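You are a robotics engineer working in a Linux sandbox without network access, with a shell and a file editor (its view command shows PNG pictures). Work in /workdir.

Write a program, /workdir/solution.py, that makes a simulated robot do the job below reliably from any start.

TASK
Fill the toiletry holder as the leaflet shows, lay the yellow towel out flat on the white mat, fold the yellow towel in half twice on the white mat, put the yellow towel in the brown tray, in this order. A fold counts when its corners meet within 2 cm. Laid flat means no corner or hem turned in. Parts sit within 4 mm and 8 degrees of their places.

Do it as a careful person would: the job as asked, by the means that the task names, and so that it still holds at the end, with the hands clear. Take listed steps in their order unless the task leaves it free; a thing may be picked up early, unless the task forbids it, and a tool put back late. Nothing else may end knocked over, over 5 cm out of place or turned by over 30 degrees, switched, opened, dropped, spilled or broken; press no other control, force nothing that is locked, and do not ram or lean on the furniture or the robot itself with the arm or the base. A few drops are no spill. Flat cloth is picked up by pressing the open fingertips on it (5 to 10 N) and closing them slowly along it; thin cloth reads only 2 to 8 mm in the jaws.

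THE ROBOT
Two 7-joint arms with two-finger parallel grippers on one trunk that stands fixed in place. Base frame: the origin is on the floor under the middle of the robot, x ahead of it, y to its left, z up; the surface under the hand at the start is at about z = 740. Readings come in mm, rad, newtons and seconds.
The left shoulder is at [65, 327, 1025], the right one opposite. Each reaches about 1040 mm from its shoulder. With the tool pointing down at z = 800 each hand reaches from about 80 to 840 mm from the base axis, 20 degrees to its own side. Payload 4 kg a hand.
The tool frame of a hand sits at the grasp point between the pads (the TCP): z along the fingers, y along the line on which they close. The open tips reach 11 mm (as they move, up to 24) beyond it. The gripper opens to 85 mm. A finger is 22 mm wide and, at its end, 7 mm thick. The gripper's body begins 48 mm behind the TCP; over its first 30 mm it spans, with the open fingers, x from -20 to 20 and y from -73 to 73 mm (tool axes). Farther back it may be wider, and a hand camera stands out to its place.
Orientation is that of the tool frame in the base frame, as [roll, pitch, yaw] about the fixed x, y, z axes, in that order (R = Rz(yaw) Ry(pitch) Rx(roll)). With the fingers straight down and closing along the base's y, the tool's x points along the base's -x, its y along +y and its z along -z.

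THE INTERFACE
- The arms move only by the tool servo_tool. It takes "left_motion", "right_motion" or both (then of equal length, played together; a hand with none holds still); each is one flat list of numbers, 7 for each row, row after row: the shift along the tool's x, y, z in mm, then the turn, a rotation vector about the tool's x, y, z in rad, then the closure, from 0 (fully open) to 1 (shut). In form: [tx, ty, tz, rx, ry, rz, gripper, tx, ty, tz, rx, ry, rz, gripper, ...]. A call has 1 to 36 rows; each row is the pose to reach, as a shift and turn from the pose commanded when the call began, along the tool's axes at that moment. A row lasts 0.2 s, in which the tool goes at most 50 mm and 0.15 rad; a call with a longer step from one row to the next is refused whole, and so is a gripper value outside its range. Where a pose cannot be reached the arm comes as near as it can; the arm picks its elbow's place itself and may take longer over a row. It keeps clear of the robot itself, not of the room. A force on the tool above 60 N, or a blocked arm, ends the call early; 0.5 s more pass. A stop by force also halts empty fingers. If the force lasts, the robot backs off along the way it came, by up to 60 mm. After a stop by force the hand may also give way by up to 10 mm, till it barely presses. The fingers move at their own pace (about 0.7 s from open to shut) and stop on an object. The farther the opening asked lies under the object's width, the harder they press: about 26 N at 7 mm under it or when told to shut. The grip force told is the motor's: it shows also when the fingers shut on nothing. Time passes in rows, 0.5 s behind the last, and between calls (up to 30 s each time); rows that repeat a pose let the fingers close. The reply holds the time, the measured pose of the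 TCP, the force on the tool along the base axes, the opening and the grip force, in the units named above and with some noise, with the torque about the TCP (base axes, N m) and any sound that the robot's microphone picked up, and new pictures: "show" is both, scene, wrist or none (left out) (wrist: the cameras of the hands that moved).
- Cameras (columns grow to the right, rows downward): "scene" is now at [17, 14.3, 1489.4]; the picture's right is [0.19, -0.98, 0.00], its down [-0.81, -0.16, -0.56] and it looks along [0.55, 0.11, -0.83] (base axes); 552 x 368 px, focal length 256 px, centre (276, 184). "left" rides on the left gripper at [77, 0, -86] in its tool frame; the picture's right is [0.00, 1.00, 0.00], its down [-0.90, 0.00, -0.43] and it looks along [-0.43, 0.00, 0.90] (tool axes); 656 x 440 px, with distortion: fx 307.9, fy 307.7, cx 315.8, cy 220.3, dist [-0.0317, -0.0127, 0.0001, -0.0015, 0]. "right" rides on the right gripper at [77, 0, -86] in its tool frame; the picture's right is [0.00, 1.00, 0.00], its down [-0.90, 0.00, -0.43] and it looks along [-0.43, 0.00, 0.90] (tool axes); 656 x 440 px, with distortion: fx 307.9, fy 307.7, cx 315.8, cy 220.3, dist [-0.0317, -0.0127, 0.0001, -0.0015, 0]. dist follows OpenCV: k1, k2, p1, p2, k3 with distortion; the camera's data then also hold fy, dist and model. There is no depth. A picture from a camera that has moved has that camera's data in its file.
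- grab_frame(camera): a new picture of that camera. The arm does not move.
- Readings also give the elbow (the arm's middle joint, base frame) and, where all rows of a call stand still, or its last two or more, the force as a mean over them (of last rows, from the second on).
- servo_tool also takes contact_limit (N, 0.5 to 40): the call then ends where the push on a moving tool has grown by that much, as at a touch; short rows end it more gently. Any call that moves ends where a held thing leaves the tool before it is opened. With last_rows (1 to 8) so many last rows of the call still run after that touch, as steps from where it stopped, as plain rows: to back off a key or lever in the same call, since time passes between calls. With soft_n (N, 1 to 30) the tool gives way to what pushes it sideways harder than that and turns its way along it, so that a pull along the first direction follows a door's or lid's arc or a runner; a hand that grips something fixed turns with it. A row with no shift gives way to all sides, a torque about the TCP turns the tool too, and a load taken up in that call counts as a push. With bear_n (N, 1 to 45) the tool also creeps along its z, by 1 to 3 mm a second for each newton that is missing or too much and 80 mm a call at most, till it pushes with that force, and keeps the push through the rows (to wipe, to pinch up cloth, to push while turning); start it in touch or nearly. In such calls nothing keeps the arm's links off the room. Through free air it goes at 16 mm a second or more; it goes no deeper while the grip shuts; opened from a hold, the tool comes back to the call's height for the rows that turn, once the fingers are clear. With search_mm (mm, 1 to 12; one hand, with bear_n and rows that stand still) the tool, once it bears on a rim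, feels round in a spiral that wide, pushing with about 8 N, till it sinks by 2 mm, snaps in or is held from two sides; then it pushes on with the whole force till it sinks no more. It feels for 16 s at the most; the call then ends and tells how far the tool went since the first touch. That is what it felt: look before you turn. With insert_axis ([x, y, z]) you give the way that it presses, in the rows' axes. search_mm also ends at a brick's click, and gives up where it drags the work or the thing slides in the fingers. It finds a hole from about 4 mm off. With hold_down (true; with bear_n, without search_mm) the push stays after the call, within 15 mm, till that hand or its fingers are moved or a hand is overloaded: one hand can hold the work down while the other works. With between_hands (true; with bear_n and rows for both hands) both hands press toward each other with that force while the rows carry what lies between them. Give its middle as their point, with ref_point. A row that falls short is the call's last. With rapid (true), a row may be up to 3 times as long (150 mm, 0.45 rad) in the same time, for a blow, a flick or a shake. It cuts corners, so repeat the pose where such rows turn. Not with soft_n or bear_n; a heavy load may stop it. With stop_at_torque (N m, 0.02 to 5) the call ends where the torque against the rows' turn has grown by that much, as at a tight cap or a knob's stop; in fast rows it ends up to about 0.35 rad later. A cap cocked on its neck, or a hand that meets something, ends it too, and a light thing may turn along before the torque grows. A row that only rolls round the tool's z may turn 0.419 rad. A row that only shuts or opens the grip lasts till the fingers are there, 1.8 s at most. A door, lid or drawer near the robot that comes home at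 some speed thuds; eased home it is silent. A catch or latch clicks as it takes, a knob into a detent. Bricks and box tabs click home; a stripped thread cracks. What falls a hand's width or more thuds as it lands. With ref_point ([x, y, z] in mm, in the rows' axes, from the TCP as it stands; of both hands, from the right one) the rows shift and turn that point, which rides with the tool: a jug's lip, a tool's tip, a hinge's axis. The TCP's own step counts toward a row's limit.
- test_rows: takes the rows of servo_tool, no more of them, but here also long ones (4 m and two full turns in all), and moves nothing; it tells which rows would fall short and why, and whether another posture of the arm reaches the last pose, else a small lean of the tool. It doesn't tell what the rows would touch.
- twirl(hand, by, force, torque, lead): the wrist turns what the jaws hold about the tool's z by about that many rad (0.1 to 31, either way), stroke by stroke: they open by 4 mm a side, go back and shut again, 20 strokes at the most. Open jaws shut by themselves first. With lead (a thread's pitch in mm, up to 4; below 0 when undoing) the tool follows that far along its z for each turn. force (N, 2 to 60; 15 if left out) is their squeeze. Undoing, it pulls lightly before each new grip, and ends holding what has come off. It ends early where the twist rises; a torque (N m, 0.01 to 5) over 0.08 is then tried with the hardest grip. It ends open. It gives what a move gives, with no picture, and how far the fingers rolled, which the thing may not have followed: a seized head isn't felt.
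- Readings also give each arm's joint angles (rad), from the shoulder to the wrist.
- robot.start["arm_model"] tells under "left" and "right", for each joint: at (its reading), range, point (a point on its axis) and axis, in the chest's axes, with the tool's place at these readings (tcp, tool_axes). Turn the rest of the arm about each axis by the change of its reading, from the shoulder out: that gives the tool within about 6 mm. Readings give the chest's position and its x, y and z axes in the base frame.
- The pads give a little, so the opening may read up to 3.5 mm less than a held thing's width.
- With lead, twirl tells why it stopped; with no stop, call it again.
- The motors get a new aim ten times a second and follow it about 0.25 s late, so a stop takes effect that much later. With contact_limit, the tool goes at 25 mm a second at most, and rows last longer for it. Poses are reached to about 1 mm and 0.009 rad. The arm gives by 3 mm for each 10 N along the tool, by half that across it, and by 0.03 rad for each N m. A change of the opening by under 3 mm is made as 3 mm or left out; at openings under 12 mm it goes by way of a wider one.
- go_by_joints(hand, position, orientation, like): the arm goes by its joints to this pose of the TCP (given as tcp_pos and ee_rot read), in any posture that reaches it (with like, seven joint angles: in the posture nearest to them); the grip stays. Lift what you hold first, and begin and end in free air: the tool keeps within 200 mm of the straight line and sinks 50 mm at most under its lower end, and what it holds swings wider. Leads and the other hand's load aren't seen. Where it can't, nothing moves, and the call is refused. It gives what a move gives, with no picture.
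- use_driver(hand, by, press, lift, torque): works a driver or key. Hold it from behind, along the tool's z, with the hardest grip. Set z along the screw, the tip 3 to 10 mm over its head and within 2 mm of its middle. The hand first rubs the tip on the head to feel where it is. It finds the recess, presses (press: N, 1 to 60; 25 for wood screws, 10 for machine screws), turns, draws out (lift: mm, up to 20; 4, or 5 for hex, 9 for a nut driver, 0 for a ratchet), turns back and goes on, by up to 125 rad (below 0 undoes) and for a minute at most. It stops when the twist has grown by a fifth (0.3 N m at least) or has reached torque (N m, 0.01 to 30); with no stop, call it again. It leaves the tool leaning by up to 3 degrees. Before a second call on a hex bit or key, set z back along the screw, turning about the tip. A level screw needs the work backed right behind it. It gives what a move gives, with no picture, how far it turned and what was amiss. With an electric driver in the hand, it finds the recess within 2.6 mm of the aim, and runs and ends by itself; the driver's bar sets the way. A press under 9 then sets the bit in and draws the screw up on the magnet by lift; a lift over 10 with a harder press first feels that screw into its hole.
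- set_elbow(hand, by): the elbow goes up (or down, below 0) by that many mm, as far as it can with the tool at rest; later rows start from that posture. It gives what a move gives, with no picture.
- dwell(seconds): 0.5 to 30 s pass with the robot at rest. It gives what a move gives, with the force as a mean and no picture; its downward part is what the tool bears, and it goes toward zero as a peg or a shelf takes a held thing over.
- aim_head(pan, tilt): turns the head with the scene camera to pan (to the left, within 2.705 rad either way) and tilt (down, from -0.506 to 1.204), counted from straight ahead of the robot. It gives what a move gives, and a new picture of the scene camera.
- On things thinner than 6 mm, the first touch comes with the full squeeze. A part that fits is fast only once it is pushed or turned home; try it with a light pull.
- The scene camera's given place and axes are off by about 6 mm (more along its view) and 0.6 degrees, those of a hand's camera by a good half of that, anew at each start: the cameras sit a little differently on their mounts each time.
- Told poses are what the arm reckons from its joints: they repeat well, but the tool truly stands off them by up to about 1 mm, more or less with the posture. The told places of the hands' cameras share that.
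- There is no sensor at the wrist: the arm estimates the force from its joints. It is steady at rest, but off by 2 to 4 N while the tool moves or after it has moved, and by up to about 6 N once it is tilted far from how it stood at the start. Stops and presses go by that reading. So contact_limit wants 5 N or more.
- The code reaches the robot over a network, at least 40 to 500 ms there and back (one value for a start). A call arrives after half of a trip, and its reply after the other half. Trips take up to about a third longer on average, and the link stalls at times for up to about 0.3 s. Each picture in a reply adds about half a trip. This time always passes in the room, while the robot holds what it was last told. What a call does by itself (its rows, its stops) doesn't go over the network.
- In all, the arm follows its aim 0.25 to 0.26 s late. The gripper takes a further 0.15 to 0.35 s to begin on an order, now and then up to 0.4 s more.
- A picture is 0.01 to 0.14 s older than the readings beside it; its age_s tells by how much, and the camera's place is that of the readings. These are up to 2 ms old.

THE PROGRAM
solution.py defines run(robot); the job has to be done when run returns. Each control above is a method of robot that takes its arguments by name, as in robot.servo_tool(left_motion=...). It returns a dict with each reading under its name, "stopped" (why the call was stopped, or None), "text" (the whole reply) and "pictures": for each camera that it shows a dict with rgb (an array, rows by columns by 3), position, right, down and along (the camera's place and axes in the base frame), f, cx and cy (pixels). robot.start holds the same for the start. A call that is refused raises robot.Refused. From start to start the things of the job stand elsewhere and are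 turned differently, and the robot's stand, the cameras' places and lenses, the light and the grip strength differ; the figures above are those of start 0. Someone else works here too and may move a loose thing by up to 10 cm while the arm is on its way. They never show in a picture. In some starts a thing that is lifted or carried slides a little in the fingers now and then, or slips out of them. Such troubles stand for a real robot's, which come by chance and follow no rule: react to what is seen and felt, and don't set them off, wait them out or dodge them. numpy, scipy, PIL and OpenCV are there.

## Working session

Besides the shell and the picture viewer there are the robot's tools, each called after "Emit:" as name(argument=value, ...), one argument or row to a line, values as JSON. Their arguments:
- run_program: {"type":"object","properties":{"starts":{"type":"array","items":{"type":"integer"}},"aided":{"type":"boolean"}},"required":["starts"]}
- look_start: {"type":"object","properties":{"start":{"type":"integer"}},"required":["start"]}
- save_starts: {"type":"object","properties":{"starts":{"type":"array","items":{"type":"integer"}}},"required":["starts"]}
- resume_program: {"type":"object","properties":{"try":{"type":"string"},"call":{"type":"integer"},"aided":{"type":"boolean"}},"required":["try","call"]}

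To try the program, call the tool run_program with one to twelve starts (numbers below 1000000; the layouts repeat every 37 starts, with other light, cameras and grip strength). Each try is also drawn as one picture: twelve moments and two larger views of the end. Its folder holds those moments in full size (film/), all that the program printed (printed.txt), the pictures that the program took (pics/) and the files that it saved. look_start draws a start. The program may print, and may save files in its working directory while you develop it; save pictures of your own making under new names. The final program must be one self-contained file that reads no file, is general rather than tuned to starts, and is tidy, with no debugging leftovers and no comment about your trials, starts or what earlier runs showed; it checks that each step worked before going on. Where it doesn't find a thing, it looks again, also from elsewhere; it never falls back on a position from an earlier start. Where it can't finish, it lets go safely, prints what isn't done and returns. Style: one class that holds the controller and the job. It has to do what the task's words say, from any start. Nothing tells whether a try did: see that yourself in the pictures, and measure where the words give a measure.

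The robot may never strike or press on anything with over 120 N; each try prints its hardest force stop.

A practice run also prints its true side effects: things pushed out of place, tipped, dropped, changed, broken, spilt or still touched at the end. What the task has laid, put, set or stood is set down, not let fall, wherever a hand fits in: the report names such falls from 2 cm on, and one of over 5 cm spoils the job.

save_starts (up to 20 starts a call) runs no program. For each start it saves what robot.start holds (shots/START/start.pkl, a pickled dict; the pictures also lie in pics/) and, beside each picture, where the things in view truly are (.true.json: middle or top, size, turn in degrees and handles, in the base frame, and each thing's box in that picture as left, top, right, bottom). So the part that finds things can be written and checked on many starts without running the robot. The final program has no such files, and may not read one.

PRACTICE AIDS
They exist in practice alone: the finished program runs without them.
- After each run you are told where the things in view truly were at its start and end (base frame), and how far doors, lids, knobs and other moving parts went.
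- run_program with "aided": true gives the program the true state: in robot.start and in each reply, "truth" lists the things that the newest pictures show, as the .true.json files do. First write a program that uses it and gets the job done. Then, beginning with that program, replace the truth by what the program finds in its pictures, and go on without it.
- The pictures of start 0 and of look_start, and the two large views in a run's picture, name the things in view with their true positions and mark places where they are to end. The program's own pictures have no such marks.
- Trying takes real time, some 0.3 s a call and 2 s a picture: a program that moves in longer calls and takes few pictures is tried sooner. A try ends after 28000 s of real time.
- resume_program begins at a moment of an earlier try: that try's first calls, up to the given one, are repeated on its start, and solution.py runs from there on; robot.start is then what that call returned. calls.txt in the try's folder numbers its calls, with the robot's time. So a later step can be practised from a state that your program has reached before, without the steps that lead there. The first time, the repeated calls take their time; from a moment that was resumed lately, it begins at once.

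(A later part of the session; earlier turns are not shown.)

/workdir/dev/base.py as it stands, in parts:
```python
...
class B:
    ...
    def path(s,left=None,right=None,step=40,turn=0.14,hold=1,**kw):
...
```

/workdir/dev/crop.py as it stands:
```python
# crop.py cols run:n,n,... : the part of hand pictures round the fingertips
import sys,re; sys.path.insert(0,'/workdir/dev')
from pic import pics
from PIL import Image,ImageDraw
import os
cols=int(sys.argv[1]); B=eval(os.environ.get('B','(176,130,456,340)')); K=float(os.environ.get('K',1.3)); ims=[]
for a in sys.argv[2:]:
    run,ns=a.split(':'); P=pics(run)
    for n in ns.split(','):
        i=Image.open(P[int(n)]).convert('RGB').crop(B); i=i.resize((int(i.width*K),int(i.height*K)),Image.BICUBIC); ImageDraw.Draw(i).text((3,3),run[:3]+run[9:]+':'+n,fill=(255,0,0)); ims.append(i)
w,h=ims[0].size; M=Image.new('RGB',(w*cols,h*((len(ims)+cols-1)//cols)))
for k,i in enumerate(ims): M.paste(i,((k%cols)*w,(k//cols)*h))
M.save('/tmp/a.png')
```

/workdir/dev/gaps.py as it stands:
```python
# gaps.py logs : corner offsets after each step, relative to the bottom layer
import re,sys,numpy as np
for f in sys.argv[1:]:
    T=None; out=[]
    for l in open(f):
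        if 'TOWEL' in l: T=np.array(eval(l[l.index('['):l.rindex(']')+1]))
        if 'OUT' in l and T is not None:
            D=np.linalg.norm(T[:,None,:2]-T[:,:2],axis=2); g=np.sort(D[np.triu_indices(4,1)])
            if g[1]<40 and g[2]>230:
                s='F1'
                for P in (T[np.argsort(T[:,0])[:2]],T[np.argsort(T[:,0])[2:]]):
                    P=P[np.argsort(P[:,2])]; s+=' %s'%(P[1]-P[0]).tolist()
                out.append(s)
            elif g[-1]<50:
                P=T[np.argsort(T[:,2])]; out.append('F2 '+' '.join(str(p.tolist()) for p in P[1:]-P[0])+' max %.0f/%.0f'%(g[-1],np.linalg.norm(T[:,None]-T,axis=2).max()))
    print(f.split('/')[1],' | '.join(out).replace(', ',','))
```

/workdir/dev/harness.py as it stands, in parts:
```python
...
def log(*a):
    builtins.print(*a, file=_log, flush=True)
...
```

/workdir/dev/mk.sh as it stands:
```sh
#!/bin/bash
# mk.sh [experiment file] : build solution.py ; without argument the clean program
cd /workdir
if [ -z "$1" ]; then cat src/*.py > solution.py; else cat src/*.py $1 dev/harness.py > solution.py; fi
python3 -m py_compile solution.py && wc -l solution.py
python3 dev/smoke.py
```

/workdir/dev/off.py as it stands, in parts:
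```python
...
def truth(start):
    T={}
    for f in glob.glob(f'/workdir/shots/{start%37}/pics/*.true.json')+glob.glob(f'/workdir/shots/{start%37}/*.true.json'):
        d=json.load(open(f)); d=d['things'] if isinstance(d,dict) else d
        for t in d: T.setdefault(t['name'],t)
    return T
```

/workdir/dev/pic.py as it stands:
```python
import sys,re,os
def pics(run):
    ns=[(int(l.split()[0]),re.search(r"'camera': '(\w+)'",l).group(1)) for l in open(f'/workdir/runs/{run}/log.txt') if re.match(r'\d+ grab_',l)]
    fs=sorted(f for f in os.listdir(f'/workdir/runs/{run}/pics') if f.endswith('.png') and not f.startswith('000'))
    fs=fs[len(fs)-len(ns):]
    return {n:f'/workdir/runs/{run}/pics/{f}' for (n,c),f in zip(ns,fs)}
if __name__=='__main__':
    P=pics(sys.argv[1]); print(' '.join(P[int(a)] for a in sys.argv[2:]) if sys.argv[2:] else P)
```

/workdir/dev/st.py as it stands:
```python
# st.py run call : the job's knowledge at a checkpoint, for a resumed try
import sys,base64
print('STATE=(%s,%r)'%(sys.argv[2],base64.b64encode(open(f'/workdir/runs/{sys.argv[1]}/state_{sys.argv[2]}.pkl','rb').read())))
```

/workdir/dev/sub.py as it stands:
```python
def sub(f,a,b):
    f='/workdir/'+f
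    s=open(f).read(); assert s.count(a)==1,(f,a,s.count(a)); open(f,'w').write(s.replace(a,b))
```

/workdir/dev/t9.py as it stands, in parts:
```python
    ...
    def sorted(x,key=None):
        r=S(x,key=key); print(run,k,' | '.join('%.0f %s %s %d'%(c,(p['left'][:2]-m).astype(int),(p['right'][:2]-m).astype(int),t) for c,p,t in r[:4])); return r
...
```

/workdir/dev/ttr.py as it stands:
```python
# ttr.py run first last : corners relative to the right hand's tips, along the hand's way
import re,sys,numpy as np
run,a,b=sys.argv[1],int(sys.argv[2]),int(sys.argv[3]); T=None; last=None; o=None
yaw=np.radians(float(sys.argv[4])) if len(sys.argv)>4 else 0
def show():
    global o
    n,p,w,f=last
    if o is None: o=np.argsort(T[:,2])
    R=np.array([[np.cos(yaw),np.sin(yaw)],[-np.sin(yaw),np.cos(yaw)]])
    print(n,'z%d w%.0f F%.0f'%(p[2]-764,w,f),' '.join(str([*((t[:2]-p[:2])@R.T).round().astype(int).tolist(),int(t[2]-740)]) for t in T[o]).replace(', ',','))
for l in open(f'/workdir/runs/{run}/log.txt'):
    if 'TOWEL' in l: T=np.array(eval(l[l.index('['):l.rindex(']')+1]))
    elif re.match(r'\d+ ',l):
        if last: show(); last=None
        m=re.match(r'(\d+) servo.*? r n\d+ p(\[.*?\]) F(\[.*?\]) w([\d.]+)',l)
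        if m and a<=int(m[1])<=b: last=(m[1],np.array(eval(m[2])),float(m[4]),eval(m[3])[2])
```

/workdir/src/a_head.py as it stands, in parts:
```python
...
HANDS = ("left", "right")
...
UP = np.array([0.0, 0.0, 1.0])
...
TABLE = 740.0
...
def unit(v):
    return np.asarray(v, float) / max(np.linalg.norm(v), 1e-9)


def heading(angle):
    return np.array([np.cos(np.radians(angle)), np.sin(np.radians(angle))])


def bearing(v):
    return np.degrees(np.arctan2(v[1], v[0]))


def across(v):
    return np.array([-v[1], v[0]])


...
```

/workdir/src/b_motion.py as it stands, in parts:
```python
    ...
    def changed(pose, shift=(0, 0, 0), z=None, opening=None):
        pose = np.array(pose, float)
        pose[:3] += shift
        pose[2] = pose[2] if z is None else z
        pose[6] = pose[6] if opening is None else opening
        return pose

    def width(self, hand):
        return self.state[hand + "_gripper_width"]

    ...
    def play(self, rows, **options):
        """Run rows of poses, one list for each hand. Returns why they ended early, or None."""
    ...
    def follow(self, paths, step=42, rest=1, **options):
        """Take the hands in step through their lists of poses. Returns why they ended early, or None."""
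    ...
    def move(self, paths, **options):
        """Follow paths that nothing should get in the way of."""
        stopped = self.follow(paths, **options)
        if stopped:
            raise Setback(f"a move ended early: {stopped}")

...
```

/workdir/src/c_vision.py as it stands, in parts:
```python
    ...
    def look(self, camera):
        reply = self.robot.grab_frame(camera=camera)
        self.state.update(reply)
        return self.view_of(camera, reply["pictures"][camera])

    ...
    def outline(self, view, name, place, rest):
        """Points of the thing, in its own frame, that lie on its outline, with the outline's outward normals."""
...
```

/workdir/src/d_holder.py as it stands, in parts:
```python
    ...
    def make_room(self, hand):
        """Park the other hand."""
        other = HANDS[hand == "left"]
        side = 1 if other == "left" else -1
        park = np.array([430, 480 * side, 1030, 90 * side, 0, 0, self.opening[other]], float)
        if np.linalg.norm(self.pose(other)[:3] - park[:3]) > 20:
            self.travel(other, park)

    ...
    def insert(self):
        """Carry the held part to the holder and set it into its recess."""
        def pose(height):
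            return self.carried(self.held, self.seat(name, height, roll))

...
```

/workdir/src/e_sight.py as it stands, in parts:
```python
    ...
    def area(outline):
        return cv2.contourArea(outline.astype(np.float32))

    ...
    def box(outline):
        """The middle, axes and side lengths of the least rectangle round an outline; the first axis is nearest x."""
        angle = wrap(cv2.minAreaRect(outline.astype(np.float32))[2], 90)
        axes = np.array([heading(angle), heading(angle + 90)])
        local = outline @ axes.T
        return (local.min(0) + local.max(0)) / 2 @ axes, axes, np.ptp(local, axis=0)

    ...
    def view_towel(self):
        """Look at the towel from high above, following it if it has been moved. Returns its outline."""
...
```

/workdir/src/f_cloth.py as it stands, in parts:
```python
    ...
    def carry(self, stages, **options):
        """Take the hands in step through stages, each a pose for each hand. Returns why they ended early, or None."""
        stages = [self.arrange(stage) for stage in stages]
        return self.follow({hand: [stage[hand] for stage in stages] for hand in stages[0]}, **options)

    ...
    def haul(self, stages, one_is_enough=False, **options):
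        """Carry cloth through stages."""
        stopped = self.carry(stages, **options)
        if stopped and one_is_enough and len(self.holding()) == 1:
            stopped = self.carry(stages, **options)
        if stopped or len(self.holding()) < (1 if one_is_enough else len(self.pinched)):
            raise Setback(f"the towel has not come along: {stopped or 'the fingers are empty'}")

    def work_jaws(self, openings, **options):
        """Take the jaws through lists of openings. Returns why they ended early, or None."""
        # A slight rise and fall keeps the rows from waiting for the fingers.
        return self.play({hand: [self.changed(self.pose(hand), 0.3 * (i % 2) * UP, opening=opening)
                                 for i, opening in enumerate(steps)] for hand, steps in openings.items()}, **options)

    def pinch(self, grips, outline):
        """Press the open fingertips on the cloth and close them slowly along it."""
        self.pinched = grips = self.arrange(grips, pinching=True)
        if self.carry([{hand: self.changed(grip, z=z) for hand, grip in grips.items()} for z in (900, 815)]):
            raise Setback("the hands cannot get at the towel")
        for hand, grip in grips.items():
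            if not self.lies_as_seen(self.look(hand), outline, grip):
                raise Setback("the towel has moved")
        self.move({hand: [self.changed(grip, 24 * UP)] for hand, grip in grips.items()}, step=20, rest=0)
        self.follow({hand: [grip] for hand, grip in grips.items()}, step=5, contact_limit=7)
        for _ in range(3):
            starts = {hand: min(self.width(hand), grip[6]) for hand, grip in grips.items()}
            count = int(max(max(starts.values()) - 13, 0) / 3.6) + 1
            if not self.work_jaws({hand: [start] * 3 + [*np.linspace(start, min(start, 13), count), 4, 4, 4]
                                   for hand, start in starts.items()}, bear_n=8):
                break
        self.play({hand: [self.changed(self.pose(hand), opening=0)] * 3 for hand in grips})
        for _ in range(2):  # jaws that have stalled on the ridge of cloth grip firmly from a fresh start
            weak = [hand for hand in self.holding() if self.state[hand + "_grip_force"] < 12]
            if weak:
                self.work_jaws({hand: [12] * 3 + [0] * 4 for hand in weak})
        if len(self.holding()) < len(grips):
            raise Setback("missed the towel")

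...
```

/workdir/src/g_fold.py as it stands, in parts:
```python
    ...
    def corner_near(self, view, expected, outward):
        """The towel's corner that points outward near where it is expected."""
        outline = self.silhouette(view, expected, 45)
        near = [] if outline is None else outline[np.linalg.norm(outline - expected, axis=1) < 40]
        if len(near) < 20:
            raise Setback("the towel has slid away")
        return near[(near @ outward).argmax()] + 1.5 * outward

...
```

```bash
cd /workdir && python3 - <<'EOF'
import sys; sys.path.insert(0,'/workdir/dev')
from sub import sub
sub('src/f_cloth.py','''    def work_jaws(self, openings, **options):
        """Take the jaws through lists of openings. Returns why they ended early, or None."""
        # A slight rise and fall keeps the rows from waiting for the fingers.
        return self.play({hand: [self.changed(self.pose(hand), 0.3 * (i % 2) * UP, opening=opening)
                                 for i, opening in enumerate(steps)] for hand, steps in openings.items()}, **options)

    def pinch(self, grips, outline):
        """Press the open fingertips on the cloth and close them slowly along it."""
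''','''    def work_jaws(self, openings, still=(0, 0), **options):
        """Take the jaws through lists of openings, while the finger on the side still stays in its place.

        Returns why they ended early, or None.
        """
        # A slight rise and fall keeps the rows from waiting for the fingers.
        return self.play({hand: [self.changed(self.pose(hand), [*np.multiply(still, (steps[0] - opening) / 2), 0.3 * (i % 2)],
                                              opening=opening) for i, opening in enumerate(steps)]
                          for hand, steps in openings.items()}, **options)

    def pinch(self, grips, outline, still=(0, 0), ridge=4):
        """Press the open fingertips on the cloth and close them slowly along it."""
''')
sub('src/f_cloth.py','''            count = int(max(max(starts.values()) - 13, 0) / 3.6) + 1
            if not self.work_jaws({hand: [start] * 3 + [*np.linspace(start, min(start, 13), count), 4, 4, 4]
                                   for hand, start in starts.items()}, bear_n=8):
''','''            count = int(max(max(starts.values()) - ridge - 9, 0) / 3.6) + 1
            if not self.work_jaws({hand: [start] * 3 + [*np.linspace(start, min(start, ridge + 9), count)] + [ridge] * 3
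                                   for hand, start in starts.items()}, still, bear_n=8):
''')
EOF
cat > dev/x_r.py <<'EOF'
TRACE=[]
def fold(self, outline, layers, V, P=None):
        def stage(points, z, lean, opening=0.0):
            poses = {hand: np.array([*point, TABLE + z, bearing(way) + 90, *(lean * way), opening])
                     for hand, point in zip(HANDS, points)}
            if layers == 2:
                poses["left"][4:6] -= 12 * across(way)
                poses["right"][3:6] += [-180, *(12 * across(way))]
            return poses
        def snap():
            if SNAP:
                for h in HANDS: self.look(h)
        inset, short, shear, lean = P or {1: (12, 32, 11, 0), 2: (19, 38, -1, 10)}[layers]
        level = 9 + 10 * layers
        left, right, right_goal, left_goal = np.roll(self.corners(outline), -1 - layers, 0)
        way = unit(left_goal + right_goal - left - right) if layers == 1 else unit(left_goal - left)
        inward = np.array([[-1], [1]]) * across(way)
        if layers == 2:  # the open side of the strip has no single corner
            end = outline[(outline - left) @ inward[0] > 100]
            right = left + 146 * inward[0] + np.percentile((end - left) @ way, 3) * way
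        starts = np.array([left, right]) + inset * inward
        goals = starts + (np.array([left_goal, right_goal]) - starts) @ way[:, None] * way
        self.pinch(stage(starts + 16 * way, 4 * layers, 3 + 3 * layers, 38), outline); snap()
        self.haul([stage(starts + share * (goals - starts), z, tilt)
                   for share, z, tilt in ((0.07, 35, 6), (0.27, 80, 5), (0.51, 125, 0), (0.72, 85, 0))], step=20, rest=2)
        corners = np.array([self.corner_near(self.look(hand), goal, way - side)
                            for hand, goal, side in zip(HANDS, (left_goal, right_goal), inward)])
        aside = (corners - [left, right]).mean(0) if layers == 1 else corners[0] - left_goal
        goals += ((corners - goals) @ way)[:, None] * way + (shear + aside @ across(way)) * across(way)
        points = goals - short * way
        self.haul([stage(points - 10 * way, level + 15, lean / 2), stage(points, level, lean)], step=20); snap()
        V(self, stage, points, way, level, lean, snap)
        self.carry([{hand: self.changed(self.pose(hand), z=900) for hand in HANDS}])
        self.towel = (3 * goals + starts).mean(0) / 4
def pinned(self, stage, points, way, level, lean, snap):
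    z=level-7
    self.carry([stage(points, z, lean)],step=4)
    self.carry([stage(points + o/2*way, z, lean, o) for o in (10,20,30)],rest=2); snap()
    self.carry([stage(points + o/2*way, z, lean, o) for o in (40,50,60,70)],rest=2); snap()
    self.carry([stage(points + 35*way, z+25, lean, 70)],step=5)
def rel(j,o,tag):
    T=np.array(j.robot.truth['yellow towel']['own_corners']); m,ax,sd=j.box(o); T=T[ORDER]
    log('  REL',tag,'box',sd.round(),'area %.3f'%(j.area(o)/290**2),((T[1:,:2]-T[0,:2])@ax.T).round().astype(int).tolist(),(T[:,2]-740).tolist())
def transfer(j,outline):
    def stage(s, z, lean, opening=0.0):
        point = middle + s * way - 15 * across(way)
        return {"right": np.array([*point, TABLE + z, bearing(way) - 90, *(lean * way), opening])}
    middle, (way, _), _ = j.box(outline)
    j.make_room("right")
    j.pinch(stage(-25, 14, 0, 76), outline, way, 16)
    j.haul([stage(3, 125, 0)], step=20)
    middle=j.seen['mat']['place'][:2]+[30,-40]; way=heading(0)
    j.haul([stage(70, 125, 10)], step=18)
    j.haul([stage(70, 92, 10), stage(42, 62, 10), stage(15, 32, 5), stage(3, 20, 0), stage(3,16,0)], step=14)
    j.work_jaws({'right':[16,*np.linspace(16,78,10),78,78]},way)
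    j.move({'right':[j.changed(j.pose('right'),z=900)]},step=20); j.towel=middle
SNAP=False
def main(j):
    global ORDER,SNAP
    log('CLEARED')
    fold(j,j.view_towel(),1,pinned); SNAP=True
    fold(j,j.view_towel(),2,pinned)
    o=j.view_towel(); ORDER=np.argsort(np.array(j.robot.truth['yellow towel']['own_corners'])[:,2]); rel(j,o,'start')
    for v in range(3):
        transfer(j,o); o=j.view_towel(); rel(j,o,v)
EOF
dev/mk.sh "/tmp/st.py dev/x_r.py"
```

```text
1519 solution.py
smoke ok: servo_tool
```

Emit:
resume_program(
  try="046_start2",
  call=42,
  aided=true,
)

```text
start 2: the program ran to its end; ended at 315 s after 95 calls; force stops 0; side effects: none; picture: runs/055_start2/film.png
truly, at the start (base frame, mm): toiletry holder middle [404.0, 402.0, 754.0], turned -101.0 degrees; orange hair wash bottle middle [669.0, 343.0, 783.0], turned 16.0 degrees; green hair balm bottle middle [597.0, 391.0, 783.0], turned 157.0 degrees; blue shower gel bottle middle [451.0, 589.0, 783.0], turned 10.0 degrees; purple hand cream bottle middle [576.0, 561.0, 783.0], turned -25.0 degrees; red bath foam bottle middle [680.0, 470.0, 783.0], turned -89.0 degrees; pink soap bar middle [505.0, 535.0, 762.0], turned 165.0 degrees; yellow towel middle [424.0, -325.0, 752.0], its own corners [[338.0, -226.0, 743.0], [426.0, -498.0, 745.0], [502.0, -411.0, 743.0], [425.0, -158.0, 761.0]], 46% lying open; white mat top [530.0, 100.0, 742.0], turned -90.0 degrees; brown tray top [691.0, -243.0, 745.0], turned -59.0 degrees; toiletry leaflet middle [881.0, 290.0, 873.0], turned -104.0 degrees
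truly, at the end (base frame, mm): toiletry holder middle [404.0, 402.0, 754.0], turned -101.0 degrees; orange hair wash bottle middle [669.0, 343.0, 783.0], turned 16.0 degrees; green hair balm bottle middle [597.0, 391.0, 783.0], turned 157.0 degrees; blue shower gel bottle middle [451.0, 589.0, 783.0], turned 10.0 degrees; purple hand cream bottle middle [576.0, 561.0, 783.0], turned -25.0 degrees; red bath foam bottle middle [680.0, 470.0, 783.0], turned -89.0 degrees; pink soap bar middle [505.0, 535.0, 762.0], turned 165.0 degrees; yellow towel middle [557.0, 62.0, 760.0], its own corners [[585.0, -15.0, 761.0], [610.0, -12.0, 745.0], [620.0, -11.0, 751.0], [612.0, -7.0, 757.0]], 23% lying open; white mat top [530.0, 100.0, 742.0], turned -90.0 degrees; brown tray top [691.0, -243.0, 745.0], turned -59.0 degrees
```

```bash
cd /workdir && python3 dev/fl.py 1 055_start2; python3 dev/ftr.py 2 055_start2; grep -E "REL|OUT|Error|Setback" runs/055*/log.txt | sed 's/\.\([] ]\)/\1/g; s/  */ /g; s/, /,/g' | cut -c1-150;  python3 dev/pic.py 055_start2 | tr ',' '\n' | awk -F: '{printf "%s ", $1}'
```

```text
0552       | pinch 14 drag 14 w30 short 18 L 22 slide  4 =>  0 lat hand  7 corner  9 | pinch 12 drag  8 w29 short 18 L 22 slide  2 =>  2 lat hand 11 corner 14
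055_start2
   start top [[-288, -12, 6], [-274, -14, 20]]
  70   hands [-278, 115, 8] [-276, -3, 7] w38/38 | top [-287, -13, 7] [-272, -17, 15] | bot [0, 3, 5] [9, 4, 13]
  71   hands [-275, 113, 7] [-273, 0, 7] w9/6 | top [-272, -12, 16] [-269, -13, 22] | bot [-9, 9, 5] [-1, 10, 13]
  72   hands [-275, 113, 7] [-273, 0, 7] w7/6 | top [-272, -12, 16] [-269, -13, 22] | bot [-9, 9, 5] [-1, 10, 13]
  75   hands [-79, 127, 78] [-75, 10, 78] w6/5 | top [-75, -2, 88] [-72, -4, 93] | bot [-11, 9, 5] [-3, 10, 12]
  78   hands [-59, 138, 29] [-42, 22, 27] w6/5 | top [-41, 10, 36] [-39, 8, 42] | bot [-11, 8, 5] [-3, 9, 12]
  81   hands [-58, 138, 22] [-42, 22, 23] w6/5 | top [-40, 10, 32] [-39, 8, 38] | bot [-11, 8, 5] [-4, 9, 15]
  82   hands [-44, 142, 20] [-26, 19, 20] w30/30 | top [-22, 3, 21] [-10, 7, 28] | bot [-9, 10, 5] [-2, 11, 15]
  85   hands [-24, 140, 20] [-7, 24, 21] w71/71 | top [-22, 5, 23] [-6, 11, 19] | bot [-10, 13, 5] [-3, 14, 12]
  88   hands [-23, 140, 46] [-7, 24, 46] w71/71 | top [-21, 6, 26] [-5, 11, 17] | bot [-11, 12, 5] [-3, 13, 11]
 OUT from 42 area 0.97 box [298 295] fill 0.93 rel [-3 9] hems [286 293 285 285] tips [2 3 2 3] folds 0 gaps [282,285,285,292,402,407] open 1.0
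 OUT from 62 area 0.51 box [304 150] fill 0.95 rel [ 4 -64] hems [301 147 297 142] tips [ 4 10 2 15] folds 1 gaps [9,14,274,283,288,297] open 0.54
 OUT from 89 area 0.25 box [153 153] fill 0.91 rel [ 59 -54] hems [145 148 131 150] tips [19 35 6 3 22] folds 2 gaps [3,6,8,12,17,19] open 0.27
 REL start box [153 153] area 0.253 [[8,0],[6,-2],[-11,-5]] [5.0,11.0,17.0,26.0]
 OUT from 104 area 0.25 box [150 157] fill 0.90 rel [ 43 -40] hems [142 146 140 150] tips [ 6 9 15 31 21 31] folds 2 gaps [3,4,7,18,21,21] open 0.26
 REL 0 box [150 157] area 0.251 [[6,-4],[4,-1],[-14,-12]] [5.0,11.0,18.0,24.0]
 OUT from 119 area 0.22 box [141 152] fill 0.88 rel [ 49 -44] hems [125 145 140 143] tips [ 9 7 9 16 44] folds None gaps [3,6,7,20,22,25] open 0.23
 REL 1 box [141 152] area 0.224 [[6,-3],[2,2],[-19,-6]] [5.0,11.0,18.0,25.0]
 OUT from 134 area 0.22 box [146 151] fill 0.84 rel [ 36 -40] hems [120 140 145 146] tips [13 6 11 35 7 46] folds None gaps [5,9,10,25,28,35] open 0.2
 REL 2 box [146 151] area 0.220 [[10,2],[2,5],[-25,-4]] [5.0,11.0,17.0,21.0]
{45  47  48  55  56  65  67  68  73  74  76  77  79  80  83  84  86  87  92  95  107  110  122  125  137 
```

```bash
cd /workdir && B="(186,130,446,380)" K=1.1 python3 dev/crop.py 4 055_start2:73,79,83,86,74,80,84,87 && cp /tmp/a.png /tmp/b.png && B="(236,70,396,250)" K=1.8 python3 dev/crop.py 4 055_start2:92,107,122,137 && python3 -c "
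from PIL import Image
a,b=Image.open('/tmp/b.png'),Image.open('/tmp/a.png'); M=Image.new('RGB',(max(a.width,b.width),a.height+b.height)); M.paste(a,(0,0)); M.paste(b,(0,a.height)); M.save('/tmp/a.png')"; python3 dev/ttr.py 055_start2 93 122
```

```text
94 z75 w76 F0 [97,-42,5] [105,-41,11] [103,-43,17] [87,-48,26]
96 z38 w76 F-0 [97,-44,5] [105,-43,11] [103,-45,17] [87,-50,26]
97 z13 w76 F-0 [99,-43,5] [107,-42,11] [105,-44,17] [89,-50,26]
98 z13 w22 F9 [70,-47,5] [77,-47,11] [75,-47,17] [61,-51,24]
99 z13 w22 F9 [70,-47,5] [77,-47,11] [75,-47,17] [61,-51,24]
100 z119 w20 F-2 [3,-55,39] [32,-52,50] [40,-54,62] [44,-59,91]
101 z124 w20 F-1 [11,-54,43] [38,-54,57] [45,-57,71] [48,-60,100]
102 z18 w20 F4 [63,-56,5] [68,-61,11] [67,-57,20] [48,-64,26]
103 z16 w78 F-0 [98,-57,5] [103,-62,11] [102,-59,18] [82,-66,24]
104 z160 w78 F-0 [98,-57,5] [103,-62,11] [102,-59,18] [82,-66,24]
105 z290 w78 F-1 [196,468,5] [201,463,11] [200,466,18] [180,459,24]
109 z74 w78 F0 [85,-62,5] [90,-67,11] [89,-64,18] [69,-71,24]
111 z38 w78 F1 [84,-62,5] [89,-67,11] [88,-64,18] [68,-71,24]
112 z13 w78 F-0 [85,-62,5] [90,-67,11] [89,-64,18] [69,-71,24]
113 z12 w21 F9 [58,-58,5] [63,-62,11] [61,-58,20] [42,-63,30]
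114 z12 w21 F10 [58,-58,5] [63,-62,11] [61,-58,20] [42,-63,29]
115 z118 w20 F-1 [-17,-49,36] [8,-56,47] [13,-55,56] [29,-64,90]
116 z125 w19 F-1 [12,-50,41] [28,-54,55] [33,-52,66] [42,-60,101]
117 z16 w19 F4 [67,-54,5] [73,-57,11] [69,-51,19] [49,-59,26]
118 z16 w78 F1 [98,-56,5] [104,-58,11] [100,-54,18] [80,-62,25]
119 z160 w78 F0 [98,-56,5] [104,-58,11] [100,-54,18] [79,-62,25]
120 z290 w78 F0 [195,471,5] [201,468,11] [197,473,18] [176,465,25]
```

View /tmp/a.png

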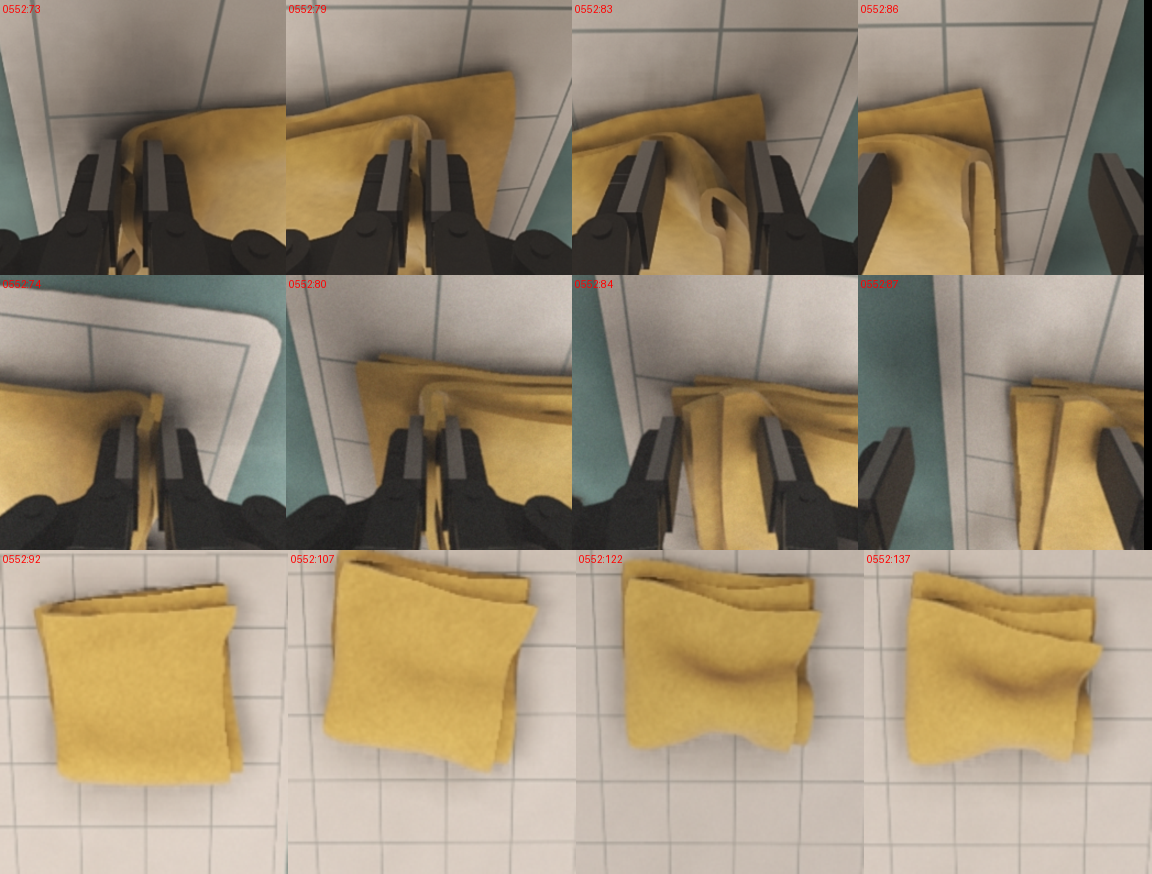

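```bash
cd /workdir && python3 - <<'EOF'
import sys; sys.path.insert(0,'/workdir/dev')
from sub import sub
sub('dev/x_r.py','3 + 3 * layers, 38), outline); snap()','3 + 3 * layers, 38), outline, way); snap()')
sub('dev/x_r.py','((0.07, 35, 6),','((0.12, 35, 6),')
sub('dev/x_r.py','for v in range(3):','for v in range(1):')
EOF
dev/mk.sh "/tmp/st.py dev/x_r.py"
```

```text
1519 solution.py
smoke ok: servo_tool
```

Emit:
resume_program(
  try="046_start2",
  call=42,
  aided=true,
)

```text
start 2: the program ran to its end; ended at 248 s after 66 calls; force stops 0; side effects: none; picture: runs/056_start2/film.png
truly, at the start (base frame, mm): toiletry holder middle [404.0, 402.0, 754.0], turned -101.0 degrees; orange hair wash bottle middle [669.0, 343.0, 783.0], turned 16.0 degrees; green hair balm bottle middle [597.0, 391.0, 783.0], turned 157.0 degrees; blue shower gel bottle middle [451.0, 589.0, 783.0], turned 10.0 degrees; purple hand cream bottle middle [576.0, 561.0, 783.0], turned -25.0 degrees; red bath foam bottle middle [680.0, 470.0, 783.0], turned -89.0 degrees; pink soap bar middle [505.0, 535.0, 762.0], turned 165.0 degrees; yellow towel middle [424.0, -325.0, 752.0], its own corners [[338.0, -226.0, 743.0], [426.0, -498.0, 745.0], [502.0, -411.0, 743.0], [425.0, -158.0, 761.0]], 46% lying open; white mat top [530.0, 100.0, 742.0], turned -90.0 degrees; brown tray top [691.0, -243.0, 745.0], turned -59.0 degrees; toiletry leaflet middle [881.0, 290.0, 873.0], turned -104.0 degrees
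truly, at the end (base frame, mm): toiletry holder middle [404.0, 402.0, 754.0], turned -101.0 degrees; orange hair wash bottle middle [669.0, 343.0, 783.0], turned 16.0 degrees; green hair balm bottle middle [597.0, 391.0, 783.0], turned 157.0 degrees; blue shower gel bottle middle [451.0, 589.0, 783.0], turned 10.0 degrees; purple hand cream bottle middle [576.0, 561.0, 783.0], turned -25.0 degrees; red bath foam bottle middle [680.0, 470.0, 783.0], turned -89.0 degrees; pink soap bar middle [505.0, 535.0, 762.0], turned 165.0 degrees; yellow towel middle [574.0, 58.0, 759.0], its own corners [[613.0, -21.0, 764.0], [627.0, -13.0, 745.0], [636.0, -16.0, 751.0], [631.0, -13.0, 760.0]], 23% lying open; white mat top [530.0, 100.0, 742.0], turned -90.0 degrees; brown tray top [691.0, -243.0, 745.0], turned -59.0 degrees
```

```bash
cd /workdir && python3 dev/ftr.py 1 056_start2; python3 dev/ftr.py 2 056_start2; grep -E "REL|OUT|Error|Setback" runs/056*/log.txt | sed 's/\.\([] ]\)/\1/g; s/  */ /g; s/, /,/g' | cut -c1-150;  python3 dev/pic.py 056_start2 | tr ',' '\n' | awk -F: '{printf "%s ", $1}'
```

```text
056_start2
   start top [[-17, 292, 5], [-16, 282, 8]]
  50   hands [-28, 278, 5] [-5, 270, 4] w37/38 | top [-17, 292, 5] [-16, 281, 8] | bot [0, 0, 5] [0, 0, 5]
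  51   hands [-26, 262, 4] [-4, 256, 4] w6/7 | top [-14, 262, 6] [-13, 255, 7] | bot [1, 4, 5] [0, -1, 5]
  53   hands [-26, 260, 4] [-3, 253, 4] w4/4 | top [-14, 258, 5] [-12, 251, 5] | bot [1, 4, 5] [0, -1, 5]
  54   hands [-19, 83, 78] [7, 79, 80] w4/4 | top [-7, 84, 79] [-3, 79, 81] | bot [1, 4, 5] [0, -1, 5]
  57   hands [-4, 33, 19] [20, 31, 19] w4/4 | top [8, 34, 20] [10, 31, 20] | bot [1, 1, 5] [0, -1, 5]
  58   hands [-4, 34, 12] [20, 31, 12] w4/4 | top [8, 35, 13] [10, 31, 14] | bot [2, 2, 5] [0, -1, 5]
  59   hands [-3, 19, 12] [20, 16, 12] w30/30 | top [9, 7, 26] [11, 5, 26] | bot [2, -1, 5] [-3, -3, 5]
  60   hands [-3, -1, 14] [22, -4, 12] w70/70 | top [9, -3, 15] [11, -2, 21] | bot [1, -3, 5] [-2, -5, 6]
056_start2
   start top [[-288, -10, 6], [-275, -7, 21]]
  70   hands [-278, 120, 7] [-276, 1, 7] w38/38 | top [-289, -10, 7] [-274, -11, 14] | bot [0, 0, 5] [7, 0, 15]
  71   hands [-260, 118, 6] [-259, 4, 7] w10/7 | top [-259, -8, 17] [-256, -6, 22] | bot [-2, 0, 5] [5, 1, 14]
  72   hands [-260, 118, 6] [-259, 4, 7] w9/7 | top [-259, -8, 17] [-256, -6, 22] | bot [-2, 0, 5] [5, 1, 14]
  76   hands [-76, 128, 79] [-74, 10, 78] w6/5 | top [-74, -2, 90] [-72, 0, 94] | bot [-3, 0, 5] [5, 1, 14]
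  79   hands [-39, 130, 28] [-33, 12, 29] w6/5 | top [-32, 0, 40] [-30, 3, 45] | bot [-2, 0, 5] [5, 1, 12]
  82   hands [-37, 130, 22] [-33, 11, 22] w6/5 | top [-31, -1, 33] [-30, 2, 38] | bot [-2, 0, 5] [4, 0, 16]
  83   hands [-24, 131, 19] [-18, 12, 20] w30/30 | top [-13, -4, 23] [-3, 2, 29] | bot [-1, 2, 5] [5, 1, 14]
  86   hands [-3, 132, 22] [2, 14, 21] w71/69 | top [-10, -3, 24] [4, 1, 21] | bot [-1, 1, 5] [6, 1, 12]
  89   hands [-3, 131, 46] [2, 14, 46] w71/69 | top [-9, -3, 25] [4, 1, 19] | bot [-1, 1, 5] [6, 1, 11]
 OUT from 42 area 0.97 box [298 295] fill 0.93 rel [-3 9] hems [286 293 286 285] tips [3 4 2 4] folds 0 gaps [282,285,285,292,402,407] open 1.0
 OUT from 62 area 0.51 box [302 148] fill 0.96 rel [ 6 -71] hems [301 146 296 143] tips [6 9 4 3] folds 1 gaps [8,13,275,283,288,296] open 0.52
 OUT from 90 area 0.25 box [152 152] fill 0.92 rel [ 78 -67] hems [152 147 134 141] tips [13 4 20 24] folds 2 gaps [2,5,7,9,14,16] open 0.26
 REL start box [152 152] area 0.252 [[7,0],[5,0],[-8,-4]] [5.0,11.0,19.0,25.0]
 OUT from 105 area 0.22 box [141 155] fill 0.83 rel [ 53 -45] hems [117 146 139 141] tips [11 8 12 22 30] folds None gaps [4,6,9,16,20,24] open 0.23
 REL 0 box [141 155] area 0.217 [[9,-3],[4,0],[-14,-9]] [5.0,11.0,20.0,24.0]
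{45  47  48  55  56  65  67  68  74  75  77  78  80  81  84  85  87  88  93  96  108 
```

```bash
cd /workdir && B="(266,215,366,310)" K=3 python3 dev/crop.py 5 056_start2:75,78,81,85,88,74,77,80,84,87
```

```text
(no output)
```

View /tmp/a.png

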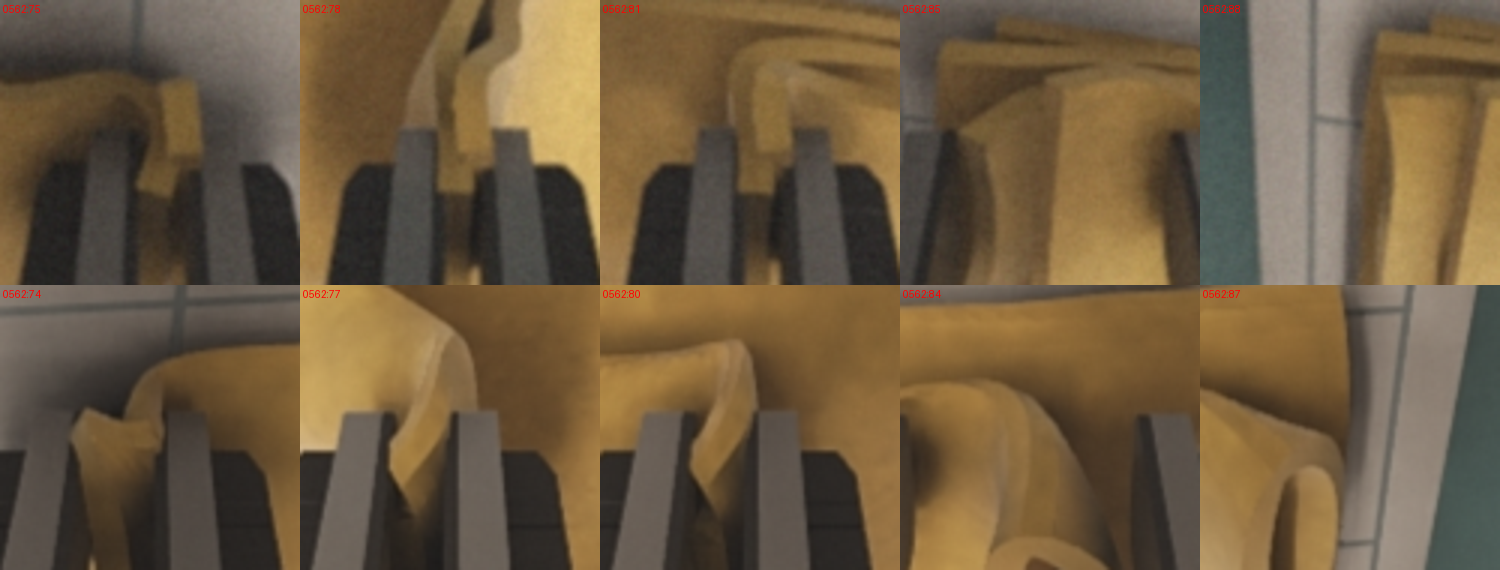

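```bash
cd /workdir && python3 dev/st.py 056_start2 62 > /tmp/st.py; cat > dev/x_p.py <<'EOF'
TRACE=[]
def TT(j): return np.array(j.robot.truth['yellow towel']['own_corners'])
def main(j):
    log('CLEARED'); o=j.view_towel(); T=TT(j); od=np.argsort(T[:,0]); N=sorted(od[:2],key=lambda i:T[i,2]); F=sorted(od[2:],key=lambda i:T[i,2])
    way=unit((T[F[0]]-T[N[0]])[:2]); j.make_room('right')
    def st(p,z,lean,op=0.): return {'right':np.array([*p,TABLE+z,bearing(way)-90,*(lean*way+12*across(way)),op])}
    def say(tag):
        T=TT(j); p=j.pose('right'); return ' %s z%.0f w%.0f '%(tag,p[2]-740,j.width('right'))+' '.join('%d,%d'%((T[i,:2]-p[:2])@way,T[i,2]-740) for i in N)+' len %.0f/%.0f'%tuple((T[f]-T[n])[:2]@way for f,n in zip(F,N))
    for lean,depth,W,bear in ((4,12,38,8),(0,12,38,8),(4,20,54,8),(6,12,38,14)):
        T=TT(j); p=T[N[0],:2]+depth*way+12*across(way)
        j.carry([st(p,60,lean,W),st(p,25,lean,W)]); j.follow({h:[g] for h,g in st(p,8,lean,W).items()},step=5,contact_limit=7); s=say('down')
        j.work_jaws({'right':[W]*3+[*np.linspace(W,13,int((W-13)/3.6)+1)]+[4]*3},way,bear_n=bear); s+=say('| shut')
        j.work_jaws({'right':[4,*np.linspace(4,W+10,8)]},way); j.carry([{'right':j.changed(j.pose('right'),z=790)}]); s+=say('| off')
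        log('VAR',lean,depth,W,bear,s)
EOF
dev/mk.sh "/tmp/st.py dev/x_p.py"
```

```text
1468 solution.py
smoke ok: servo_tool
```

Emit:
resume_program(
  try="056_start2",
  call=62,
  aided=true,
)

```text
start 2: the program ran to its end; ended at 212 s after 24 calls; force stops 0; side effects: none; picture: runs/057_start2/film.png
truly, at the start (base frame, mm): toiletry holder middle [404.0, 402.0, 754.0], turned -101.0 degrees; orange hair wash bottle middle [669.0, 343.0, 783.0], turned 16.0 degrees; green hair balm bottle middle [597.0, 391.0, 783.0], turned 157.0 degrees; blue shower gel bottle middle [451.0, 589.0, 783.0], turned 10.0 degrees; purple hand cream bottle middle [576.0, 561.0, 783.0], turned -25.0 degrees; red bath foam bottle middle [680.0, 470.0, 783.0], turned -89.0 degrees; pink soap bar middle [505.0, 535.0, 762.0], turned 165.0 degrees; yellow towel middle [424.0, -325.0, 752.0], its own corners [[338.0, -226.0, 743.0], [426.0, -498.0, 745.0], [502.0, -411.0, 743.0], [425.0, -158.0, 761.0]], 46% lying open; white mat top [530.0, 100.0, 742.0], turned -90.0 degrees; brown tray top [691.0, -243.0, 745.0], turned -59.0 degrees; toiletry leaflet middle [881.0, 290.0, 873.0], turned -104.0 degrees
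truly, at the end (base frame, mm): toiletry holder middle [404.0, 402.0, 754.0], turned -101.0 degrees; orange hair wash bottle middle [669.0, 343.0, 783.0], turned 16.0 degrees; green hair balm bottle middle [597.0, 391.0, 783.0], turned 157.0 degrees; blue shower gel bottle middle [451.0, 589.0, 783.0], turned 10.0 degrees; purple hand cream bottle middle [576.0, 561.0, 783.0], turned -25.0 degrees; red bath foam bottle middle [680.0, 470.0, 783.0], turned -89.0 degrees; pink soap bar middle [505.0, 535.0, 762.0], turned 165.0 degrees; yellow towel middle [532.0, 27.0, 748.0], its own corners [[390.0, -46.0, 756.0], [671.0, -38.0, 745.0], [678.0, -37.0, 754.0], [397.0, -46.0, 760.0]], 53% lying open; white mat top [530.0, 100.0, 742.0], turned -90.0 degrees; brown tray top [691.0, -243.0, 745.0], turned -59.0 degrees; brown tray middle [691.0, -243.0, 752.0], turned -59.0 degrees
```

```bash
cd /workdir && grep -E "VAR|Error|Setback" runs/057*/log.txt
```

```text
VAR 4 12 38 8  down z8 w37 -12,7 1,11 len 289/283 | shut z7 w6 -1,13 0,20 len 262/268 | off z50 w48 -6,10 5,20 len 287/283
VAR 0 12 38 8  down z9 w38 -12,11 0,14 len 287/283 | shut z8 w6 -1,15 1,20 len 260/264 | off z49 w48 -3,13 5,20 len 283/281
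VAR 4 20 54 8  down z8 w54 -19,12 -9,20 len 283/280 | shut z8 w10 -5,20 0,37 len 243/245 | off z50 w64 -15,12 -6,20 len 283/281
VAR 6 12 38 14  down z8 w38 -13,12 -3,16 len 284/281 | shut z7 w7 -3,19 0,21 len 257/261 | off z47 w48 -6,16 0,20 len 281/281
```

```bash
cd /workdir && python3 - <<'EOF'
import sys; sys.path.insert(0,'/workdir/dev')
from sub import sub
sub('dev/x_r.py','inset, short, shear, lean = P or {1: (12, 32, 11, 0), 2: (19, 38, -1, 10)}[layers]','inset, short, shear, lean, depth, W, plean = PAR[layers]')
sub('dev/x_r.py','stage(starts + 16 * way, 4 * layers, 3 + 3 * layers, 38)','stage(starts + depth * way, 4 * layers, plean, W)')
sub('dev/x_r.py','((0.12, 35, 6),','((0.12 + (W + depth - 54) / 290, 35, 6),')
sub('dev/x_r.py','for o in (40,50,60,70)]','for o in (40,50,60,70,80)]')
sub('dev/x_r.py','points + 35*way, z+25, lean, 70)','points + 40*way, z+25, lean, 80)')
s=open('dev/x_r.py').read(); open('dev/x_r.py','w').write(s[:s.index('def main')])
EOF
cat > /tmp/m.py <<'EOF'
PAR={1:(12,32,11,0,16,38,6), 2:(19,48,-1,5,24,54,5)}
def main(j):
    global SNAP
    log('CLEARED'); SNAP=True
    fold(j,j.view_towel(),2,pinned); j.view_towel()
EOF
dev/mk.sh "/tmp/st.py dev/x_r.py /tmp/m.py"
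```

```text
1516 solution.py
UNDEFINED {'ORDER'}
smoke ok: servo_tool
```

Emit:
resume_program(
  try="056_start2",
  call=62,
  aided=true,
)

```text
start 2: the program ran to its end; ended at 203 s after 30 calls; force stops 0; side effects: none; picture: runs/058_start2/film.png
truly, at the start (base frame, mm): toiletry holder middle [404.0, 402.0, 754.0], turned -101.0 degrees; orange hair wash bottle middle [669.0, 343.0, 783.0], turned 16.0 degrees; green hair balm bottle middle [597.0, 391.0, 783.0], turned 157.0 degrees; blue shower gel bottle middle [451.0, 589.0, 783.0], turned 10.0 degrees; purple hand cream bottle middle [576.0, 561.0, 783.0], turned -25.0 degrees; red bath foam bottle middle [680.0, 470.0, 783.0], turned -89.0 degrees; pink soap bar middle [505.0, 535.0, 762.0], turned 165.0 degrees; yellow towel middle [424.0, -325.0, 752.0], its own corners [[338.0, -226.0, 743.0], [426.0, -498.0, 745.0], [502.0, -411.0, 743.0], [425.0, -158.0, 761.0]], 46% lying open; white mat top [530.0, 100.0, 742.0], turned -90.0 degrees; brown tray top [691.0, -243.0, 745.0], turned -59.0 degrees; toiletry leaflet middle [881.0, 290.0, 873.0], turned -104.0 degrees
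truly, at the end (base frame, mm): toiletry holder middle [404.0, 402.0, 754.0], turned -101.0 degrees; orange hair wash bottle middle [669.0, 343.0, 783.0], turned 16.0 degrees; green hair balm bottle middle [597.0, 391.0, 783.0], turned 157.0 degrees; blue shower gel bottle middle [451.0, 589.0, 783.0], turned 10.0 degrees; purple hand cream bottle middle [576.0, 561.0, 783.0], turned -25.0 degrees; red bath foam bottle middle [680.0, 470.0, 783.0], turned -89.0 degrees; pink soap bar middle [505.0, 535.0, 762.0], turned 165.0 degrees; yellow towel middle [613.0, 31.0, 755.0], its own corners [[681.0, -38.0, 769.0], [674.0, -36.0, 745.0], [681.0, -35.0, 750.0], [694.0, -32.0, 756.0]], 27% lying open; white mat top [530.0, 100.0, 742.0], turned -90.0 degrees; brown tray top [691.0, -243.0, 745.0], turned -59.0 degrees
```

```bash
cd /workdir && python3 dev/ftr.py 2 058_start2; grep -E "Error|Setback" runs/058*/log.txt; python3 dev/gaps.py runs/058*/log.txt; python3 dev/pic.py 058_start2 | tr ',' '\n' | awk -F: '{printf "%s ", $1}'
```

```text
058_start2
   start top [[-288, -10, 6], [-275, -7, 21]]
  70   hands [-267, 120, 8] [-266, 1, 8] w54/53 | top [-288, -10, 6] [-274, -11, 16] | bot [0, 0, 5] [8, 0, 15]
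  71   hands [-242, 119, 7] [-243, 5, 7] w9/9 | top [-243, -2, 6] [-242, -5, 35] | bot [-1, 1, 5] [6, 2, 14]
  75   hands [-77, 128, 81] [-73, 12, 81] w9/8 | top [-75, 4, 80] [-72, 2, 109] | bot [-1, 1, 5] [6, 2, 14]
  78   hands [-47, 130, 28] [-40, 13, 29] w9/8 | top [-40, 6, 28] [-39, 4, 57] | bot [-1, 1, 5] [6, 1, 11]
  81   hands [-47, 131, 23] [-40, 14, 23] w9/8 | top [-40, 7, 22] [-39, 5, 52] | bot [-1, 1, 5] [5, 1, 13]
  82   hands [-32, 136, 20] [-25, 10, 19] w30/30 | top [-23, 1, 54] [-13, 5, 54] | bot [1, 1, 5] [8, 1, 12]
  85   hands [-7, 132, 22] [0, 15, 22] w80/80 | top [9, -1, 29] [22, 5, 16] | bot [2, 1, 5] [9, 2, 10]
058_start2 F1 [13,3,15] [8,0,10] | F2 [7,1,5] [20,4,11] [7,-2,24] max 20/25
{65  67  68  73  74  76  77  79  80  83  84  86  87  92 
```

```bash
cd /workdir && B="(166,90,466,400)" K=1.0 python3 dev/crop.py 5 058_start2:80,84,87,86,92
```

```text
(no output)
```

View /tmp/a.png

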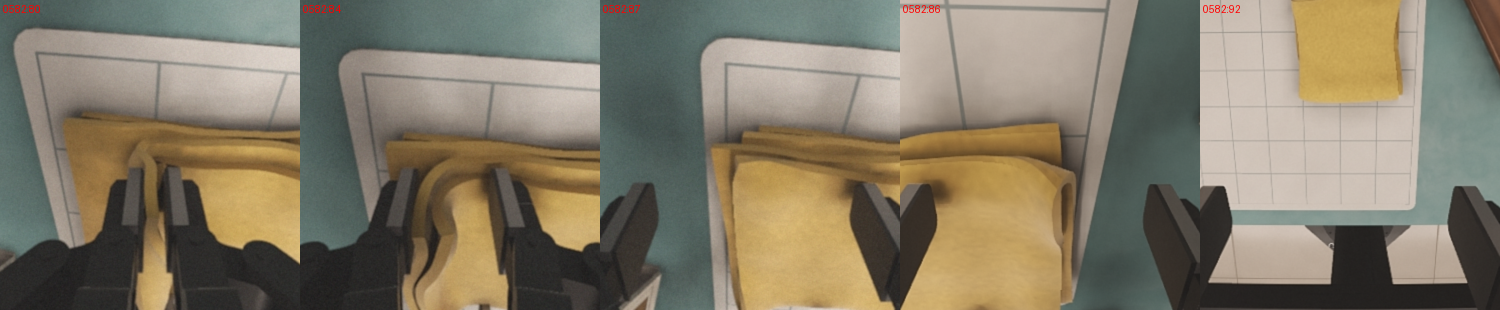

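```bash
cd /workdir && cat > /tmp/m.py <<'EOF'
PAR={1:(12,32,11,0,16,38,6), 2:(19,58,-1,5,24,54,5)}
def TT(j): return np.array(j.robot.truth['yellow towel']['own_corners'])
def main(j):
    global ORDER
    log('CLEARED')
    fold(j,j.view_towel(),2,pinned); o=j.view_towel(); ORDER=np.argsort(TT(j)[:,2]); m,(way,_),sd=j.box(o); j.make_room('right')
    def say(tag): T=TT(j)[ORDER]; log('VAR',tag,T[0,:2].tolist(),(T[1:,:2]-T[0,:2]).astype(int).tolist(),(T[:,2]-740).tolist(),'F',j.state['right_ft_force'][2])
    def st(s,t,z,op=0.,lean=0): return {'right':np.array([*(m+s*way+t*across(way)),TABLE+z,bearing(way)-90,*(lean*way),op])}
    def side(): j.carry([st(0,-30,120),{'right':np.array([*(m-135*across(way)),TABLE+45,bearing(way)-90,*(35*across(way)),85])}]); j.look('right'); j.carry([st(0,-30,120)])
    say('start'); side()
    j.carry([st(-68,-50,60),st(-68,-50,16)],step=10); say('pressing'); j.carry([st(-68,-50,60)]); say('crease')
    for z in (26,23,20):
        j.carry([st(-50,-55,50),st(-50,-55,z)],step=10); say('on'); j.carry([st(40,-55,z)],step=12,rest=0); j.carry([st(45,-55,60)]); say('stroke %d'%z)
    side()
EOF
dev/mk.sh "/tmp/st.py dev/x_r.py /tmp/m.py"
```

```text
1525 solution.py
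smoke ok: servo_tool
```

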